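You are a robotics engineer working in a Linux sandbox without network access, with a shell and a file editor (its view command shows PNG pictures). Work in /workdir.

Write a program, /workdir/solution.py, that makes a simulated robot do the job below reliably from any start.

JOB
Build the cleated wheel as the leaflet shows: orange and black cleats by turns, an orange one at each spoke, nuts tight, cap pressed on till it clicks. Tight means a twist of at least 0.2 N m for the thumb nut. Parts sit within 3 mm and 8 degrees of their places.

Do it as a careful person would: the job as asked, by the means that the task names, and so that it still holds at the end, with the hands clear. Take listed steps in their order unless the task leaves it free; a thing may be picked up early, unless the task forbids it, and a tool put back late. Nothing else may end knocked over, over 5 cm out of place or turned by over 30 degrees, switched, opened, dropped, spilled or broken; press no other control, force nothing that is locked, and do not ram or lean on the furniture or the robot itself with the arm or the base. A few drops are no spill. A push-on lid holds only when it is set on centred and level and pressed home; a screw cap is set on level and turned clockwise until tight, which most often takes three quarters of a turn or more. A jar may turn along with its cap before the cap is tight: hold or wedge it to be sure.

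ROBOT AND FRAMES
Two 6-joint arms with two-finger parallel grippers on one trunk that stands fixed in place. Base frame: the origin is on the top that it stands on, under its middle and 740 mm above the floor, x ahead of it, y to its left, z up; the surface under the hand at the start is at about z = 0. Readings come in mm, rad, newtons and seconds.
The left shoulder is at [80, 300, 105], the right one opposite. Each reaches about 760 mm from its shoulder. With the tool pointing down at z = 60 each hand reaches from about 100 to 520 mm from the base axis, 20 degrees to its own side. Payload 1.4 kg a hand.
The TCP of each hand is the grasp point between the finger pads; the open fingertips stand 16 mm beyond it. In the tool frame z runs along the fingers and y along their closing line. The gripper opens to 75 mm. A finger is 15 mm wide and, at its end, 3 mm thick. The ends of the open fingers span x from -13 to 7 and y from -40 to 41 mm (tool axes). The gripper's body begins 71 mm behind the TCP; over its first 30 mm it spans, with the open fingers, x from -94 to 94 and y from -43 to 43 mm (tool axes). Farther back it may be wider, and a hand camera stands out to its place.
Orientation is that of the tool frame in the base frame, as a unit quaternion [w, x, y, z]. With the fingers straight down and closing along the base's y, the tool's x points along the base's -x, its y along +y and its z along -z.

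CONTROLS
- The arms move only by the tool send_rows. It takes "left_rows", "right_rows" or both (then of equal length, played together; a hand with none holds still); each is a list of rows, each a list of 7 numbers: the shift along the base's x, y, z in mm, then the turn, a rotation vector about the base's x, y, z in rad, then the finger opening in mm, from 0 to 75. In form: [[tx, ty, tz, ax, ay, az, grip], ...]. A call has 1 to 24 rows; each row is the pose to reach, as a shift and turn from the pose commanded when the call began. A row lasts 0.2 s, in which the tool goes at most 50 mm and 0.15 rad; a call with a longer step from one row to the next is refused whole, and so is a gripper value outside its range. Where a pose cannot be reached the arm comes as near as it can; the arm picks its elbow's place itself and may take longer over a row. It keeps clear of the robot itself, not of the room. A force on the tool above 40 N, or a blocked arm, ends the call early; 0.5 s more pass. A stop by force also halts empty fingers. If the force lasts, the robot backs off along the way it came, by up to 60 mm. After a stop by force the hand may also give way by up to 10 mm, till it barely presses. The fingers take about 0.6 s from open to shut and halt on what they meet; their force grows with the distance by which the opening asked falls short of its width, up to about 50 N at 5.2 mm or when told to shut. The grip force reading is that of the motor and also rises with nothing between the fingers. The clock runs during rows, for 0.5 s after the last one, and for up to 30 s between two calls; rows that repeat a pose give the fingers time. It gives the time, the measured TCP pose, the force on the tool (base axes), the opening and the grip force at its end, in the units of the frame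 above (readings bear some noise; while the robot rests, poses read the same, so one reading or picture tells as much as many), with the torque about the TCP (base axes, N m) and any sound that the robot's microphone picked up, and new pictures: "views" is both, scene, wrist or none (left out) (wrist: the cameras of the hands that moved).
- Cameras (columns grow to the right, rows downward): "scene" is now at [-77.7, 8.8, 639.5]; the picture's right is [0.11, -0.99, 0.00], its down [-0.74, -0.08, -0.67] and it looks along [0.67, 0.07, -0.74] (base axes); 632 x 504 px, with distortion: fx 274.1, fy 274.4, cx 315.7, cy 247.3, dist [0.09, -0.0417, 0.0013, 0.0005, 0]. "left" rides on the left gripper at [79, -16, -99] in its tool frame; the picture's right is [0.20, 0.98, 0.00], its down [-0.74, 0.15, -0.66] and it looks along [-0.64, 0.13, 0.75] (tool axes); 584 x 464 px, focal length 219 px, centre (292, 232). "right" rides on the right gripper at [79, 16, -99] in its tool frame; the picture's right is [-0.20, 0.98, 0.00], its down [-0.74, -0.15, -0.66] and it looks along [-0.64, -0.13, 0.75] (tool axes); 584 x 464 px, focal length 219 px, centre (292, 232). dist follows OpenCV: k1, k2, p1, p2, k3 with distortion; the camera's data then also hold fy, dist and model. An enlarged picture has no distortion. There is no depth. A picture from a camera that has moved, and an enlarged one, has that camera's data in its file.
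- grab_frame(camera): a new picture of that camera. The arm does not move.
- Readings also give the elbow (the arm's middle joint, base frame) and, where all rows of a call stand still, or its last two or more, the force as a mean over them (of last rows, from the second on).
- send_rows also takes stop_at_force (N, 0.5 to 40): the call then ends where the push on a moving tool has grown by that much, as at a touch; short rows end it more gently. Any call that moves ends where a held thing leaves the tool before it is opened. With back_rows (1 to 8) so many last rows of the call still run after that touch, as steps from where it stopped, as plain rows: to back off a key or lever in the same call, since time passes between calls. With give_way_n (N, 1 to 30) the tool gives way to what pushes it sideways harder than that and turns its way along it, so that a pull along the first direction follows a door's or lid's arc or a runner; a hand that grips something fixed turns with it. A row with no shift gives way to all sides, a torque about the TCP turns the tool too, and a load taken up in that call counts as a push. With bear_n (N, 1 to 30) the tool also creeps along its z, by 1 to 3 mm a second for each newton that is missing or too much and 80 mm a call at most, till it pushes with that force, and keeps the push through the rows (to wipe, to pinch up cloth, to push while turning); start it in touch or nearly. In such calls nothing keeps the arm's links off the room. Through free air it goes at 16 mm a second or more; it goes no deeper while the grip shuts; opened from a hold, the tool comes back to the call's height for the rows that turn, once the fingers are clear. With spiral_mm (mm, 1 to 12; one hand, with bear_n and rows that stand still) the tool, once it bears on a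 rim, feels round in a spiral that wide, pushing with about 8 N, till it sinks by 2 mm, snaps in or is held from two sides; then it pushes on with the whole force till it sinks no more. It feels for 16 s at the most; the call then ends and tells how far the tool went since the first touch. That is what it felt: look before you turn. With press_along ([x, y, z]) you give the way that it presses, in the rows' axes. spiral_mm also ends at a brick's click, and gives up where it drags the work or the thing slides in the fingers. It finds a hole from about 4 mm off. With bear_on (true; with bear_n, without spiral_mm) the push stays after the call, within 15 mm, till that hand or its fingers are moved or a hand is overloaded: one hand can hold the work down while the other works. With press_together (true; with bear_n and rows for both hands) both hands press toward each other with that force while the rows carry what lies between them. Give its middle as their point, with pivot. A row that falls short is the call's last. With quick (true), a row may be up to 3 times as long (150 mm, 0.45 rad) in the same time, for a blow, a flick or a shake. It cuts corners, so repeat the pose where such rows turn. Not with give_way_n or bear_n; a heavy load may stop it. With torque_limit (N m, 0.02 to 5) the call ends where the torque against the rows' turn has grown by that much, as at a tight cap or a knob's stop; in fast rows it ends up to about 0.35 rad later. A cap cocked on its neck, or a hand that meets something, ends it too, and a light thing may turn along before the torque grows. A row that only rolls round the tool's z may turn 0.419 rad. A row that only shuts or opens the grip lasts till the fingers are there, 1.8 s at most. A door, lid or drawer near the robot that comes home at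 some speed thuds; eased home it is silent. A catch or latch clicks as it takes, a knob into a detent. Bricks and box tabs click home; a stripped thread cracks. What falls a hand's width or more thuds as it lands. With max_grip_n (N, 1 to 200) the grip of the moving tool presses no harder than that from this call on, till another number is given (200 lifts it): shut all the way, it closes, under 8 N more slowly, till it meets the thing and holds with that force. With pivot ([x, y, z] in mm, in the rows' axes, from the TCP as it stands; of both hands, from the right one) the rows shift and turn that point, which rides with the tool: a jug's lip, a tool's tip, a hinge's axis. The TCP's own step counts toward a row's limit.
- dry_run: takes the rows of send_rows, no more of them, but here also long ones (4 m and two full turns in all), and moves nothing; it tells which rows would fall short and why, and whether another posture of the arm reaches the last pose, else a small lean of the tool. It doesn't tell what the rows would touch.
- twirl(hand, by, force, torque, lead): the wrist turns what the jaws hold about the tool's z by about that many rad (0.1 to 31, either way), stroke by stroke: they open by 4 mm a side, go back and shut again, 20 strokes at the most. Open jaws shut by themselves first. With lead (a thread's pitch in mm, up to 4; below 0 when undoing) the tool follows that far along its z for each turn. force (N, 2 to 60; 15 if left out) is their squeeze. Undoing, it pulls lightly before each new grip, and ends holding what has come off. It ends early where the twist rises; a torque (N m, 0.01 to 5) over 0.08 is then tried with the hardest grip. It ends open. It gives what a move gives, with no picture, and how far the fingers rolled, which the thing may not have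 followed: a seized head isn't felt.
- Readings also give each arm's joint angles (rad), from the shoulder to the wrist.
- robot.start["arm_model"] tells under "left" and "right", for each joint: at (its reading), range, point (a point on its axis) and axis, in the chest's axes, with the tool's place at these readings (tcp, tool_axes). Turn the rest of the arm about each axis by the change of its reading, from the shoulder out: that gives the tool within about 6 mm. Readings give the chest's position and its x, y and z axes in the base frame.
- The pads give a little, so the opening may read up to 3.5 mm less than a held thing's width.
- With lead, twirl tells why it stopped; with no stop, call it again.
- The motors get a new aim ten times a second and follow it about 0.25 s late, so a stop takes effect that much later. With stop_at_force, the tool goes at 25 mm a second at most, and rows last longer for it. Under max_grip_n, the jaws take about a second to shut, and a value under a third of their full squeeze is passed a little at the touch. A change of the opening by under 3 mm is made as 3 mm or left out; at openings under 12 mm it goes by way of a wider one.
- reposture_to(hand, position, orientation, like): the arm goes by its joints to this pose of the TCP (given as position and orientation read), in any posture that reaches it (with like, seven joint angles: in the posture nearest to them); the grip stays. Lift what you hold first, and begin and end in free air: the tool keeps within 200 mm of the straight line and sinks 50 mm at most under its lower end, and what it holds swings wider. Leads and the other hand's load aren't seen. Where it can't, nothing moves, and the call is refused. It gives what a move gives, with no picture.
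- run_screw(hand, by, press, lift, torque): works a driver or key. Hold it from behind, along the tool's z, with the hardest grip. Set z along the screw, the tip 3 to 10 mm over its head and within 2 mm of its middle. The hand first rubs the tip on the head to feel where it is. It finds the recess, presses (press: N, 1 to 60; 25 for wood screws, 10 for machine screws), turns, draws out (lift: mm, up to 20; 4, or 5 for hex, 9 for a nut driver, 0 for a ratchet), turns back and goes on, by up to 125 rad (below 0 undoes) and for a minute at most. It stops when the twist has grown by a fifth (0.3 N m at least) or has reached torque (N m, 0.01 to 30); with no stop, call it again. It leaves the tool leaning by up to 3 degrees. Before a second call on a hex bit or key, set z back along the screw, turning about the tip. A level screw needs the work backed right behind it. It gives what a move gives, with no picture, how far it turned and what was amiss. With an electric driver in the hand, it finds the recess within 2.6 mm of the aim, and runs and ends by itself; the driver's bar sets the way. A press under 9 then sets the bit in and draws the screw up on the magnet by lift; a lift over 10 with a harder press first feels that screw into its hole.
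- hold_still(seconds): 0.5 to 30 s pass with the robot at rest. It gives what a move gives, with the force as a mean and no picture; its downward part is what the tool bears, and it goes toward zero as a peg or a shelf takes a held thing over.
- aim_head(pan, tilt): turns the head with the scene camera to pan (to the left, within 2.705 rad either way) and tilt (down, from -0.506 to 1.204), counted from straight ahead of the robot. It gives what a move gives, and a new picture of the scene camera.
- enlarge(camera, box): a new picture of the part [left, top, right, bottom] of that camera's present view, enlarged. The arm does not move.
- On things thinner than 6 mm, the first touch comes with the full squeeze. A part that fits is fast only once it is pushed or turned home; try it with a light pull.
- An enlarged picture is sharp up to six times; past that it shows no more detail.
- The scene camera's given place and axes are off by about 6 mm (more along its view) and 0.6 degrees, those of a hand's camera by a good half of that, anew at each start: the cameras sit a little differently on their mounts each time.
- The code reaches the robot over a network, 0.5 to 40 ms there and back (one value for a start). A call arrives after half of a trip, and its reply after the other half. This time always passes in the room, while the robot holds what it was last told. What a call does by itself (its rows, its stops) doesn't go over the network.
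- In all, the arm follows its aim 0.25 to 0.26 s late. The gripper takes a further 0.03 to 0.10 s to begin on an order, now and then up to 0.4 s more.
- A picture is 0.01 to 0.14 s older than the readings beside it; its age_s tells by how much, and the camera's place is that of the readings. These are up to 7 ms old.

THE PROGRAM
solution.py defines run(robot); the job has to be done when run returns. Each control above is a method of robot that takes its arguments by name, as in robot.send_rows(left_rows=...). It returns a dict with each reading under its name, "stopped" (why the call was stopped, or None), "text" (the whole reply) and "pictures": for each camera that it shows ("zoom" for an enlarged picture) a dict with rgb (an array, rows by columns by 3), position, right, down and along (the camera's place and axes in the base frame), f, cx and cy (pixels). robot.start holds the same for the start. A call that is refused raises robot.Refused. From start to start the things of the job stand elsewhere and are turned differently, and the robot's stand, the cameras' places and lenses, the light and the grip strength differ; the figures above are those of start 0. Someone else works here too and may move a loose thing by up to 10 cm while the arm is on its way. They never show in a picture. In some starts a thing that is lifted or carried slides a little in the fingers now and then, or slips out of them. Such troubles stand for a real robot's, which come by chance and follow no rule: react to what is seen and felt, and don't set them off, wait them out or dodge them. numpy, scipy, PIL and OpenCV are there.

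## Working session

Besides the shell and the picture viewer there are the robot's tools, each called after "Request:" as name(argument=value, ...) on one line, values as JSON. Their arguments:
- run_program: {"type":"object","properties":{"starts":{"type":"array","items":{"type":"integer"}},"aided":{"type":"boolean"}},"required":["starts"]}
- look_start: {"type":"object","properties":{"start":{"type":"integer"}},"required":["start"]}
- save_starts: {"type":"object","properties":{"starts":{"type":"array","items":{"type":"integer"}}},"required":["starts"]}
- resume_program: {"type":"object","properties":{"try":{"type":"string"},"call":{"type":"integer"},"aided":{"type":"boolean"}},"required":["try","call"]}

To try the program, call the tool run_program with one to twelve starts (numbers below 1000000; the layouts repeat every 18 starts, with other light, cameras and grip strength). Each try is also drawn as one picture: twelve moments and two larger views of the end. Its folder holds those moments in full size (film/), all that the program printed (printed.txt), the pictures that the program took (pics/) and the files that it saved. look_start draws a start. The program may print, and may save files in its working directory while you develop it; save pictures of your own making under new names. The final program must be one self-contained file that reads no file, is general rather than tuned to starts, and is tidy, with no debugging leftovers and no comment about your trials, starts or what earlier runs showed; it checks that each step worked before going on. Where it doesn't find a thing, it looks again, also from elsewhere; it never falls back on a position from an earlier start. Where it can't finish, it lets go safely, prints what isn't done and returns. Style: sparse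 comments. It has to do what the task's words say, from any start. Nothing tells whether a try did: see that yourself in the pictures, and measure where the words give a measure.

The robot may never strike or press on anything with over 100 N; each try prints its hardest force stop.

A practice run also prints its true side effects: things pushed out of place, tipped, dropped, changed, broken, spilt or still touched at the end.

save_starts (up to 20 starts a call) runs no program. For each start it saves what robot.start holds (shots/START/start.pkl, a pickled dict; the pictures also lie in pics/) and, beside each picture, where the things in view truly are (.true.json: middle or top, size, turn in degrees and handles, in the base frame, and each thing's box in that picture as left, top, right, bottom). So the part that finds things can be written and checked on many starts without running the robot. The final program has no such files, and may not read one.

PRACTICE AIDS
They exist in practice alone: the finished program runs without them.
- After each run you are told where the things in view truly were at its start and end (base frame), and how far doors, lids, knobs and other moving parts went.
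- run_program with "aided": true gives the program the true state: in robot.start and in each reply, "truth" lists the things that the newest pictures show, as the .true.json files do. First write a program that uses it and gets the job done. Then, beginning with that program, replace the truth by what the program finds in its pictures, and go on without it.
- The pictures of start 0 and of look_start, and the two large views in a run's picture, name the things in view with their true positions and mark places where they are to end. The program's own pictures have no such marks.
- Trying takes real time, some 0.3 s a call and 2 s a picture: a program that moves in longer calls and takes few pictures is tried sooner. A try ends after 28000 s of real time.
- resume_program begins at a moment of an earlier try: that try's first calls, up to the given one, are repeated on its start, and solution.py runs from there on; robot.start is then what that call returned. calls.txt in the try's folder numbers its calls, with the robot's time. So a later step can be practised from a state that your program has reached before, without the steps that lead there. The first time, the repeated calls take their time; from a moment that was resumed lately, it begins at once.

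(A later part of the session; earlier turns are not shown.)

```bash
cd /workdir; cat p/3_vision.py
```

```text
# ---------------------------------------------------------------- pictures

TABLE_COLOUR = (110, 140, 132)
GRID_STEP = 4
GRID = np.stack(np.meshgrid(np.arange(-500, 900, GRID_STEP), np.arange(-900, 900, GRID_STEP), 0, indexing='ij'), -1)[:, :, 0]


class View:
    """A picture without distortion, and its pinhole. gain evens out the camera's brightness and colour cast."""

    def __init__(self, picture, gain=None):
        rgb = np.ascontiguousarray(picture['rgb'], 'u1')
        self.f = float(picture['f'])
        self.centre = np.array([picture['cx'], picture['cy']]) - 0.5
        self.size = np.array(rgb.shape[1::-1])
        self.lens = np.array([[self.f, 0, self.centre[0]], [0, self.f, self.centre[1]], [0, 0, 1]])
        self.distortion = np.array(picture.get('dist', np.zeros(5)), float)
        if self.distortion.any():
            rgb = cv2.undistort(rgb, self.lens, self.distortion)
        if gain is None:
            red, green, blue = rgb.transpose(2, 0, 1)
            table = rgb[(green > 1.1 * red) & (green > 0.9 * blue) & (green > 50)]
            gain = TABLE_COLOUR / np.median(table, 0) if len(table) > 500 else np.ones(3)
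        self.gain = gain
        self.rgb = (rgb * gain).astype('f4')
        u, _, v = np.linalg.svd(np.array([picture['right'], picture['down'], picture['along']]).T)
        self.given = pose(u @ v, picture['position'])
        self.tone = np.sqrt(self.rgb + 10) * 10
        self.blurs, self.maps, self.masks = {}, {}, {}

    def pixel(self, P):
        return self.f * P[..., :2] / np.maximum(P[..., 2:], 1.0) + self.centre

    def shows(self, P, margin=4):
        uv = self.pixel(P)
        return (P[..., 2] > 1) & (uv > margin).all(-1) & (uv < self.size - 1 - margin).all(-1)

    def rays(self):
        pixels = np.stack(np.meshgrid(*map(np.arange, self.size)), -1)
        return np.dstack([(pixels - self.centre) / self.f, np.ones(pixels.shape[:2])])

    def blurred(self, sigma):
        if sigma not in self.blurs:
            self.blurs[sigma] = cv2.GaussianBlur(self.tone, (0, 0), sigma)
        return self.blurs[sigma]

    def mask(self, colour):
        if not self.masks:
            rgb = cv2.GaussianBlur(self.rgb, (0, 0), 0.6)
            h, s, v = cv2.split(cv2.cvtColor(rgb, cv2.COLOR_RGB2HSV))
            table = (abs(h - 160) < 32) & (s > 0.08) & (s < 0.42) & (v > 55)
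            self.masks = {'table': table,
                          'orange': (abs(h - 23) < 11) & (s > 0.5) & (v > 25),
                          'brass': (abs(h - 56) < 23) & (s > 0.46) & (v > 20),
                          'red': (abs(h - 178) > 165) & (s > 0.45) & (v > 35),
                          'blue': (abs(h - 218) < 22) & (s > 0.22) & (v > 30),
                          'pale': (s < 0.36) & (v > 115) & ((h < 90) | (s < 0.06)),
                          'glare': v > 215,
                          'dark': v < 68,
                          'black': (v < 60) & (np.ptp(rgb, axis=2) < 12),
                          'drab': ~table & ((s < 0.4) | (v < 45))}
        return ~self.masks[colour[4:]] if colour.startswith('not ') else self.masks[colour]

    def likeness(self, colour, distance):
        """From 0 to 1 for each pixel. Black is what is grey and much darker than the things round it."""
        if colour != 'black':
            return cv2.GaussianBlur(np.maximum(self.mask(colour), 0.5 * self.mask('glare')), (0, 0), 1)
        if 'likeness' not in self.masks:
            red, green, blue = cv2.split(cv2.GaussianBlur(self.rgb, (0, 0), 1))
            grey = (green - red < 2 + 0.07 * green) & (red - blue < 4 + 0.6 * green) & (blue - red < 2 + 0.15 * green)
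            light = np.clip(np.where(self.mask('table'), 0.8 * green, green), 1, 125)[::8, ::8]
            light = cv2.blur(ndimage.percentile_filter(light, 75, min(int(8 * self.f / distance), 35) | 1), (5, 5))
            self.masks['likeness'] = grey * np.clip((0.85 - green / cv2.resize(light, green.shape[::-1])) / 0.3, 0, 1)
        return self.masks['likeness']

    def steps(self, uv, normal, bright, span):
        """The four best steps of colour on each sample's normal: offsets in pixels and strengths up to 1."""
        stride = int(2 ** np.clip(np.floor(np.log2(span / 10)), 0, 3))
        n = int(span / stride) + 3
        s = np.arange(-n, n + 1) * stride
        line = uv[:, None] + s[:, None] * normal[:, None]
        side = stride * normal[:, None, ::-1] * (1, -1)
        lines = [cv2.remap(self.blurred(0.7 * stride), (line + k * side).astype('f4'), None, cv2.INTER_LINEAR,
                           borderMode=cv2.BORDER_REPLICATE) for k in range(-2, 3)]
        profile = sum(lines) / 5
        slope = profile[:, 2:] - profile[:, :-2]
        size = norm(slope, axis=2)
        a, b, c = size[:, :-2], size[:, 1:-1], size[:, 2:]
        good = (b > a) & (b >= c) & (bright[:, None] * slope[:, 1:-1].sum(2) >= 0)
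        good &= norm((lines[3] - lines[1])[:, 2:-2], axis=2) < 0.5 * b + 1.5
        offset = s[2:-2] + stride * 0.5 * (a - c) / np.minimum(a - 2 * b + c, -1e-6)
        strength = good * b ** 3 / (b ** 3 + 7.0 ** 3) * (0.6 + 0.4 * np.tanh(b / 30))
        best = np.argsort(-strength, axis=1)[:, :4]
        return np.take_along_axis(offset * good, best, 1), np.take_along_axis(strength, best, 1)

    def edge_maps(self, scale):
        """Nearness to an edge for each of eight directions of its normal, in cells of scale pixels."""
        if not self.maps:
            gx, gy = (cv2.Sobel(self.blurred(1.2), -1, *way) / 4 for way in ((1, 0), (0, 1)))
            xx, yy, xy = (np.einsum('ijk,ijk->ij', a, b) for a, b in ((gx, gx), (gy, gy), (gx, gy)))
            angle = np.arctan2(2 * xy, xx - yy)
            strength = (xx + yy) ** 1.5 / ((xx + yy) ** 1.5 + 5.0 ** 3)
            self.maps[0] = [(strength * np.maximum(np.cos(angle - float(a)), 0) ** 2).astype('f4') for a in angles(8)]
        if scale not in self.maps:
            cell = np.ones((scale + 1, scale + 1), 'u1')
            maps = np.array([cv2.GaussianBlur(cv2.dilate(m, cell)[::scale, ::scale], (0, 0), 0.8) for m in self.maps[0]])
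            self.maps[scale] = maps - 0.5 * maps.mean(0)
        return self.maps[scale]

    def rate(self, edges, poses, blur):
        """How well the edges lie on the picture's, within about blur pixels, at each of many poses."""
        edges = edges[::len(edges) // 200 + 1].astype('f4')
        scale = int(2 ** np.clip(np.round(np.log2(blur)), 1, 4))
        scores = []
        for T in np.array_split(poses.astype('f4'), len(poses) // 500 + 1):
            R = T[:, :3, :3].swapaxes(1, 2)
            P = edges[:, :3] @ R + T[:, None, :3, 3]
            n = normals(P, edges[:, 3:6] @ R)
            k = np.round(np.arctan2(n[..., 1], n[..., 0]) * 8 / np.pi).astype(int) % 8
            uv = (np.clip(self.pixel(P) + scale / 2, 0, self.size - 1) / scale).astype(int)
            scores.append((self.edge_maps(scale)[k, uv[..., 1], uv[..., 0]] * self.shows(P)).mean(1))
        return np.concatenate(scores)

    def fit(self, edges, T, x, prior, widths):
        """Changes x till the edges at T @ twist(x) lie on the picture's, searching ever narrower widths in mm.

        prior is the information on x about zero. Gives x, the picture's information on it and each edge's support.
        """
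        x = np.array(x, float)
        for width in widths:
            near = T @ twist(x + 1e-5 * np.eye(7, 6, -1))
            P = apply(near, edges[:, :3])
            uv, n = self.pixel(P), normals(P[0], edges[:, 3:6] @ near[0, :3, :3].T)
            J = ((uv[1:] - uv[0]) * n).sum(2).T / 1e-5
            sigma = max(width * self.f / max(np.median(P[0, :, 2]), 30), 0.8)
            offset, strength = self.steps(uv[0], n, edges[:, 6], 2.5 * sigma)
            first = x
            for _ in range(4):
                gap = offset - (J @ (x - first))[:, None]
                w = strength * np.exp(-0.5 * (gap / sigma) ** 2)
                support = w.max(1)
                w = w * w / np.maximum(support[:, None], 1e-9)
                w /= (w.sum(1, keepdims=True) + 0.25) * sigma ** 2 * (1 + len(edges) / 60)
                info = J.T @ (w.sum(1)[:, None] * J)
                x = x + solve(info + prior, J.T @ (w * gap).sum(1) - prior @ x)
        return x, info, support


def normals(P, D):
    """Picture normals of edges given in camera axes, pointing to their left."""
    along = unit(D[..., :2] * P[..., 2:] - P[..., :2] * D[..., 2:])
    return np.stack([along[..., 1], -along[..., 0]], -1)


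def overhead(view, camera, mask, z):
    """A mask of the picture as it falls on the level plane at height z."""
    uv = view.pixel(apply(inv(camera), (GRID + z * Z).reshape(-1, 3))).reshape(*GRID.shape[:2], 2)
    return cv2.remap(mask.astype('f4'), np.clip(uv, -9, 9999).astype('f4'), None, cv2.INTER_LINEAR)


def spots(view, camera, colours, yaws, open_view, count):
    """The poses on the table at which the picture is most like a pattern of colours, best first."""
    masks = [np.where(open_view, view.mask(colour), 0.7 * colour.startswith(('not', 'table'))) for colour, _, _ in colours]
    layers = [overhead(view, camera, mask, z) for mask, (_, z, _) in zip(masks, colours)]
    best, best_yaw = np.zeros((2, *GRID.shape[:2]))
    for yaw in yaws:
        score = 1
        for layer, (_, _, points) in zip(layers, colours):
            cells = np.round(turned(points, yaw) / GRID_STEP).astype(int)
            half = abs(cells).max()
            kernel = np.zeros((2 * half + 1, 2 * half + 1), 'f4')
            np.add.at(kernel, tuple((cells + half).T), 1 / len(cells))
            score = score * cv2.filter2D(layer, -1, kernel, borderType=cv2.BORDER_CONSTANT)
        best_yaw[score > best] = yaw
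        best = np.maximum(best, score)
    found = []
    while len(found) < count and best.max() > 0.2:
        i = cheapest(-best)
        found.append(shift(GRID[i]) @ turn(Z, best_yaw[i]))
        best[norm(GRID - GRID[i], axis=2) < 20 + norm(colours[0][2], axis=1).max()] = 0
    return found
```

```bash
cd /workdir; cat p/6b_shots.py; cat p/6_scene.py
```

```text
# ---------------------------------------------------------------- parts that lie anyhow

VOXEL = 2.5
UNKNOWN = 0.45


class Shot:
    """A picture with its camera's pose and, at every fourth pixel, the depth of the known things in it."""

    def __init__(self, view, camera, robot):
        self.view, self.camera = view, camera
        self.rays = view.rays()[::4, ::4] @ camera[:3, :3].T
        self.depth = self.robot_depth = self.cast(robot, 3)

    def cast(self, solids, margin=0.0):
        return depths(self.camera[:3, 3], self.rays.reshape(-1, 3), solids, margin).reshape(self.rays.shape[:2])

    def furnish(self, known):
        self.depth = np.minimum(self.robot_depth, self.cast(placed(known)))

    def sees(self, P):
        """The rows and columns of points, and which of them are in the picture with nothing in front."""
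        P = apply(inv(self.camera), P)
        u, v = np.round(np.clip(self.view.pixel(P), 0, self.view.size - 4)).astype(int).T
        return v, u, self.view.shows(P) & (self.depth[(v + 2) // 4, (u + 2) // 4] > P[:, 2] - 5)

    def votes(self, P, colour, alike):
        """How much the colour at each point speaks for a part being there, if the solids alike have it too."""
        v, u, seen = self.sees(P)
        likeness = self.view.likeness(colour, norm(P.mean(0) - self.camera[:3, 3]))[v, u]
        explained = np.isfinite(self.cast(alike, 2))[(v + 2) // 4, (u + 2) // 4]
        return np.where(seen, np.minimum(likeness, np.where(explained, UNKNOWN, 1)), UNKNOWN)


def fit_all(shape, T, shots):
    """Fits a shape's edges to several pictures at once. Gives the share of them that are seen, and the pose."""
    edges = []
    for shot in shots:
        eye = (inv(T) @ shot.camera)[:3, 3]
        samples = shape.samples(eye)[::2]
        samples = samples[shot.sees(apply(T, samples[:, :3]))[2]]
        edges.append(samples[~shape.hides(samples[:, :3], eye)] - np.r_[shape.middle, np.zeros(4)])
    T, damping = T @ shift(shape.middle), inv(covariance([3] * 3 + [4 / shape.reach] * 3))
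    for width in (2.5, 1.6, 1.0, 0.7):
        prior = damping * (2.5 / width) ** 2
        fits = [shot.view.fit(some, inv(shot.camera) @ T, np.zeros(6), prior, [width])
                for shot, some in zip(shots, edges) if len(some) > 8]
        pull = sum(((info + prior) @ x for x, info, _ in fits), np.zeros(6))
        T = T @ twist(solve(sum((info for _, info, _ in fits), damping), pull))
    return sum(fit[2].sum() for fit in fits) / (sum(len(fit[2]) for fit in fits) + 40), T @ shift(-shape.middle)


class Hull:
    """The room near a point that several pictures leave for a part, beside the known shapes at their poses."""

    def __init__(self, shape, shots, known, point, radius):
        self.shape, self.shots = shape, shots
        self.corner = np.r_[point[:2] - radius, max(point[2] - radius, -2 * VOXEL)]
        axes = [np.arange(low, high, VOXEL) for low, high in zip(self.corner, point + radius)]
        P = np.stack(np.meshgrid(*axes, indexing='ij'), -1).reshape(-1, 3)
        alike = placed((other, T) for other, T in known if other in lookalikes(shape))
        volume = np.prod([0.1 + 0.9 * shot.votes(P, shape.colours[0][0], alike) for shot in shots], 0) ** (2 / len(shots))
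        volume[P[:, 2] < -1] = -0.3
        for other, T in known:
            near = np.flatnonzero(norm(P - apply(T, other.middle), axis=1) < 1.3 * other.reach)
            volume[near[other.holds(apply(inv(T), P[near]))]] = -0.3
        volume = np.pad(volume.reshape([len(axis) for axis in axes])[1:-1, 1:-1, 1:-1], 1)
        blobs = ndimage.gaussian_filter(np.maximum(volume - 0.5 * UNKNOWN, 1e-3), 2)
        self.seeds = RANDOM.choice(P, 300, p=(blobs ** 4).ravel() / (blobs ** 4).sum())
        self.volume = ndimage.gaussian_filter(volume, 0.6) + 0.3 * blobs

    def filling(self, poses):
        cells = np.round(apply(shift(-self.corner) @ poses / VOXEL, self.shape.body)).astype(int)
        return self.volume.take(np.ravel_multi_index(np.moveaxis(cells, -1, 0), self.volume.shape, mode='clip')).mean(-1)

    def jolted(self, poses, steps):
        return poses @ shift(self.shape.middle) @ twist(steps) @ shift(-self.shape.middle)

    def climb(self):
        """Shifts and turns many poses till the shape lies within the room, and yields the best unlike ones."""
        shape, n = self.shape, len(self.seeds)
        attitudes = rot(np.outer(angles(n), Z)) if shape.big else Rotation.random(n, random_state=RANDOM).as_matrix()
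        poses = pose(attitudes, self.seeds) @ shift(-shape.middle)
        for size in np.geomspace(9, 0.8, 36):
            steps = RANDOM.normal(0, size * np.repeat([1, 1.4 / shape.reach], 3), (n, 8, 6))
            steps[:, 0] = 0
            trials = self.jolted(poses[:, None], steps)
            poses = trials[np.arange(n), self.filling(trials).argmax(1)]
        scores = self.filling(poses)
        for _ in range(50):
            T = poses[scores.argmax()]
            apart = untwist(shift(-shape.middle) @ inv(T @ shape.symmetry)[:, None] @ poses @ shift(shape.middle))
            scores[norm(apart * np.repeat([1, shape.reach / 2], 3), axis=2).min(0) < 5] = -1
            yield T

    def judge(self, T):
        support, T = fit_all(self.shape, T, self.shots)
        return support * max(self.filling(T), 0) ** 0.5, support, T

    def best(self, hints=()):
        """The merit, the support by edges and the pose that suit the pictures best."""
        shape, fits = self.shape, [self.judge(T) for T in (*self.climb(), *hints)]
        place = apply(max(fits, key=lambda fit: fit[0])[2], shape.middle)[0] * (1, 1, 0)
        fits += [self.judge(shift(place) @ turn(Z, yaw) @ rest) for rest in shape.rests for yaw in angles(12)]
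        for size in (0, 1, 0, 0.6, 0.3):
            fits = sorted(fits, key=lambda fit: -fit[0])[:3]
            for _, _, T in fits[:3]:
                steps = RANDOM.normal(0, size * np.repeat([2, 3 / self.shape.reach], 3), (8, 6))
                steps[:, 5] += (size == 0) * angles(8)
                fits += map(self.judge, self.jolted(T, steps))
        return max(fits, key=lambda fit: fit[0])
# ---------------------------------------------------------------- finding and measuring

SHAPES = [LEAFLET, STAND, DRUM, RACK, PLATE, BEARING, CAP] + [NUT] * 3 + [ORANGE] * 6 + [BLACK] * 6
SPOTTED = [5, 5, 0.4, 0.002, 0.002, 0.08]
ANYWHERE = [100, 100, 0, 0, 0, 0]
SEEN = 0.36
PICTURE_NOISE = np.diag(np.square([0.1] * 3 + [0.001] * 3))


def placed(shapes):
    return [(at @ T, size) for shape, at in shapes for T, size in shape.solids]


def lookalikes(shape):
    if shape is BEARING:
        return [BEARING, BLACK, RACK, STAND, DRUM, LEAFLET, POST, FOOT]
    return [shape, LEAFLET] + [POST, FOOT] * (shape is BLACK)


def depth_doubt(shape, T, point=0):
    """A small part looks a little larger or smaller with the light, and so a point of it nearer or farther."""
    return covariance(np.r_[(inv(T)[:3, 3] - point) * (0.002 if shape.big else 0.04), 0, 0, 0][None])


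class Scene:
    """The arms, the cameras and everything on the table."""

    def __init__(self, robot):
        self.belief, self.troubles = Belief(), (Trouble, robot.Refused, ValueError)
        self.arms = [Arm(robot, self.belief, name) for name in ('left', 'right')]
        self.head = Eye(robot, self.belief, 'scene', [5, 5, 10] + [0.01] * 3)
        self.parts = [Part(self.belief, shape) for shape in SHAPES]
        self.leaflet, self.stand, self.drum, self.rack, self.plate, self.bearing, self.cap = self.parts[:7]
        self.nuts, self.cleats = self.parts[7:10], self.parts[10:]
        for cleat, (x, y) in zip(self.cleats, POCKETS):
            cleat.put(shift((x - cleat.shape.middle[0], y, 4)), [1.5, 0.7, 0.3, 0.003, 0.003, 0.02], self.rack)
        for arm in self.arms:
            self.measure_fingers(arm, arm.eye.first)
        self.table, self.table_half = self.find_table(self.head.first)

    def find_table(self, view):
        seen = overhead(view, self.head.at(), view.mask('table'), 0) > 0.5
        seen = cv2.morphologyEx(seen.astype('u1'), cv2.MORPH_OPEN, np.ones((5, 5), 'u1')) > 0
        centre, size, angle = cv2.minAreaRect(GRID[seen][:, :2].astype('f4'))
        return shift((*centre, 0)) @ turn(Z, np.radians(angle)), np.array(size) / 2

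    def measure_fingers(self, arm, view):
        edges = np.vstack([np.c_[apply(T, FINGER.edges[:, :3]), FINGER.edges[:, 3:6] @ T[:3, :3].T, FINGER.edges[:, 6]]
                           for T in arm.fingers()])
        tool = lambda x: inv(arm.eye.at(x)) @ arm.at(x)
        T, S = self.belief.spread(tool)
        fits = [view.fit(edges, T, x, inv(S), (5, 4, 3, 2, 1, 0.5)) for x in [np.zeros(6), *self.guesses(view, edges, T, S)]]
        x, info, _ = max(fits, key=lambda fit: fit[2].mean())
        self.absorb(tool, T, x, info, inv(S), depth_doubt(FINGER, T))

    def absorb(self, function, T, x, info, prior, doubt):
        noise = inv(info + 1e-3 * prior)
        self.belief.update(function, T @ twist(x), noise + PICTURE_NOISE + doubt, noise @ prior @ x)

    def in_sight(self, view, eye, P, skip=None):
        """Which of the points are in the picture with nothing in front of them."""
        camera = eye.at()
        seen = view.shows(apply(inv(camera), P))
        blockers = [(part.shape, part.at()) for part in self.parts if part.found and part is not skip]
        for arm in self.arms:
            blockers += [(FINGER, arm.at() @ T) for T in arm.fingers()]
            centres, radii = arm.balls(arm.joints(), arm.reading('opening'))
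            big = (radii > 13) & (norm(centres - camera[:3, 3], axis=1) > 80)
            ray, centres = P - camera[:3, 3], centres[big] - camera[:3, 3]
            share = np.clip(ray @ centres.T / (ray * ray).sum(1)[:, None], 0, 1)
            seen &= (norm(share[..., None] * ray[:, None] - centres, axis=2) > radii[big]).all(1)
        for shape, T in blockers:
            seen[seen] = ~shape.hides(apply(inv(T), P[seen]), (inv(T) @ camera)[:3, 3])
        return seen

    @staticmethod
    def guesses(view, edges, T, S, count=3):
        """Searches the poses T @ twist(x) that the covariance S allows, from coarse to fine."""
        P = apply(T @ twist(1e-5 * np.eye(7, 6, -1)), edges[:, :3])
        uv = view.pixel(P)
        J = ((uv[1:] - uv[0]) * normals(P[0], edges[:, 3:6] @ T[:3, :3].T)).sum(2) / 1e-5
        M = J @ J.T / len(edges)
        sway = np.sqrt(abs(np.linalg.eigvals(M @ S)))
        blur = next((b for b in (2, 4, 8) if np.prod(np.maximum(1, 2.5 * sway / b)) < 800), 16)
        n = int(np.clip(3 * np.prod(np.maximum(1, 2.5 * sway / blur)), 200, 5000))
        x = RANDOM.multivariate_normal(np.zeros(6), S, n) * RANDOM.uniform(0.3, 1.1, (n, 1))
        while True:
            score = view.rate(edges, T @ twist(x), blur) - 0.004 * (x @ inv(S) * x).sum(1)
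            best = []
            for _ in range(count):
                best.append(x[score.argmax()])
                score[((x - best[-1]) @ M * (x - best[-1])).sum(1) < 2 * blur ** 2] = -np.inf
            if blur <= 4:
                return best
            x = np.repeat(best, 150, 0) + RANDOM.multivariate_normal(np.zeros(6), inv(inv(S) + 3 * M / blur ** 2), 150 * count)
            blur //= 2

    def match(self, view, eye, part, loose=np.zeros(6)):
        """Fits a part near its believed pose. Gives the share of its edges that are seen, and the fit."""
        shape, held = part.shape, part.parent in self.arms
        T, S = self.belief.spread(part.seen_from(eye))
        edges = shape.samples(inv(T)[:3, 3])
        edges = edges[~shape.hides(edges[:, :3], inv(T)[:3, 3])]
        shown = self.in_sight(view, eye, apply(part.at(), edges[:, :3]), part)
        if shown.sum() < max(20, 0.12 * len(edges)):
            return 0.0, None
        doubt = depth_doubt(shape, T, 0 if held else edges[shown, :3].mean(0))
        S = 3 * S + covariance(loose) + 4 * PICTURE_NOISE + doubt / 2
        edges, prior = edges[shown], inv(S)
        pixel = T[2, 3] / view.f
        fits = [view.fit(edges, T, x, prior, (4 * pixel, 2.5 * pixel)) for x in self.guesses(view, edges, T, S)]
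        x = max(fits, key=lambda fit: fit[2].mean() - 0.004 * fit[0] @ prior @ fit[0])[0]
        finest = max(pixel, 0.45 * (not held and (part.lost or shape.turns > 3)))
        x, info, support = view.fit(edges, T, x, prior, np.maximum((1.5 * finest, finest, finest), (0.4, 0.3, 0.25)))
        P = apply(part.at() @ twist(x), shape.body)
        P = P[self.in_sight(view, eye, P, part)]
        u, v = np.round(view.pixel(apply(inv(eye.at()), P))).astype(int).T
        colour, coloured = shape.colours[0][0], 1
        if len(P) > 5 and not shape.big:
            coloured = (view.mask(colour) | (view.likeness(colour, T[2, 3]) > 0.3))[v, u].mean()
        self.coloured = coloured
        return support.mean() * min(1, coloured / (0.3 if shape is BEARING else 0.6)), (T, x, info, prior, doubt)

    def measure(self, view, eye, part, loose=None, guessed=np.zeros(6)):
        """Updates the belief from a part in a picture and gives its support, or zero where it is not seen.

        loose is how far it may have been moved unnoticed, guessed how little its pose owes to other pictures.
        """
        support, fit = self.match(view, eye, part)
        if loose is not None:
            moved_support, moved_fit = self.match(view, eye, part, loose)
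            if moved_support > max(support + 0.05, SEEN):
                part.blur(2 * loose)
                support, fit = moved_support, moved_fit
        if support <= SEEN:
            return 0.0
        part.blur(guessed)
        self.absorb(part.seen_from(eye), *fit)
        return support

    def frame(self, eye, part, margin=8):
        _, S = self.belief.spread(part.seen_from(eye))
        radius = norm(part.shape.corners - part.shape.middle, axis=1).max()
        return eye.zoom(part.middle(), 0.9 * radius + margin + 2 * np.sqrt(S.diagonal()[:3].max()))

    def look(self, eye, part, loose=None):
        return self.measure(self.frame(eye, part, 8 if loose is None else 8 + 2 * abs(loose).max()), eye, part, loose)

    def body(self):
        return [(POST, np.eye(4))] + [(FOOT, shift(arm.base)) for arm in self.arms]

    def known(self, skip=None):
        return self.body() + [(part.shape, part.at()) for part in self.parts
                              if part.found and part is not skip and part.parent not in self.arms]

    def open_view(self, view, eye, blank, on_table=True):
        """The pixels that show neither the robot nor the found parts of the shapes to blank."""
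        to_camera, camera = inv(eye.at()), inv(self.table) @ eye.at()
        rays = view.rays() @ camera[:3, :3].T
        hits = camera[:2, 3] + rays[..., :2] * (camera[2, 3] - 20) / np.maximum(-rays[..., 2:], 1e-3)
        near = (norm(hits - camera[:2, 3], axis=2) < 350) | (eye is self.head)
        mask = (near & (abs(hits) < self.table_half - 25).all(2) | (not on_table)).astype('u1')
        parts = sorted((part for part in self.parts if part.found), key=lambda part: part.middle()[2])
        for shape, T in [(part.shape, part.at()) for part in parts] + self.body():
            for rim in shape.rims:
                P = apply(to_camera @ T, rim)
                if P[:, 2].min() > 10 and shape in (*blank, POST, FOOT, PLATE):
                    hull, value = cv2.convexHull(np.round(view.pixel(P)).astype('i4')), int(shape not in (*blank, POST, FOOT))
                    cv2.polylines(cv2.fillConvexPoly(mask, hull, value), [hull], True, value, int(5 * view.f / P[0, 2]) + 1)
        vivid = (mask > 0) & np.any([view.mask(colour) for colour in ('brass', 'red', 'orange', 'blue')], 0)
        for arm in self.arms:
            centres, radii = arm.balls(arm.joints(), arm.reading('opening'))
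            for P, r in zip(apply(to_camera, np.vstack([centres, arm.base])), [*radii, SHOULDER_RADIUS]):
                if P[2] > r + 20:
                    cv2.circle(mask, view.pixel(P).astype(int).tolist(), int(view.f * (r + 7) * norm(P) / P[2] ** 2), 0, -1)
        return (mask > 0) | vivid

    def find(self, part, eye, view):
        """Looks for a part that stands on the table by its colours and confirms it by its edges."""
        shape, part.found = part.shape, False
        open_view = self.open_view(view, eye, SHAPES, shape is not LEAFLET)
        for T in spots(view, eye.at(), shape.colours, angles(72)[:72 // shape.turns], open_view, 2):
            sigma = np.multiply(SPOTTED, [2, 2, 1, 1, 1, shape.big])
            part.put(T, sigma)
            if shape is not LEAFLET:
                close = self.frame(eye, part, 15)
                poses = T @ turn(Z, {STAND: angles(4), DRUM: angles(24)[:8]}.get(shape, [0]))
                self.choose(part, poses, sigma, [(close, eye)])
                if not self.measure(close, eye, part, guessed=ANYWHERE) or self.taken(part):
                    continue
            for found in [part] + [cleat for cleat in self.cleats if cleat.parent is part]:
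                found.found = True
            return True
        return False

    def choose(self, part, poses, sigma, views):
        """Puts the part at that one of the poses near which it fits the views best, and gives that support."""
        supports = []
        for T in poses:
            part.lay(T, sigma)
            supports.append(sum(self.match(view, eye, part)[0] for view, eye in views))
        part.lay(poses[np.argmax(supports)], sigma)
        return max(supports)

    def taken(self, part):
        """Whether a part was mistaken for another one that is known to be there."""
        for other in self.parts:
            if other.found and not other.shape.big and norm(other.middle() - part.middle()) < 60:
                doubt = self.belief.spread(other.seen_from(part))[1].diagonal()[:3].sum() ** 0.5
                if norm(other.middle() - part.middle()) < 12 + 3 * doubt:
                    return True
        return False
```

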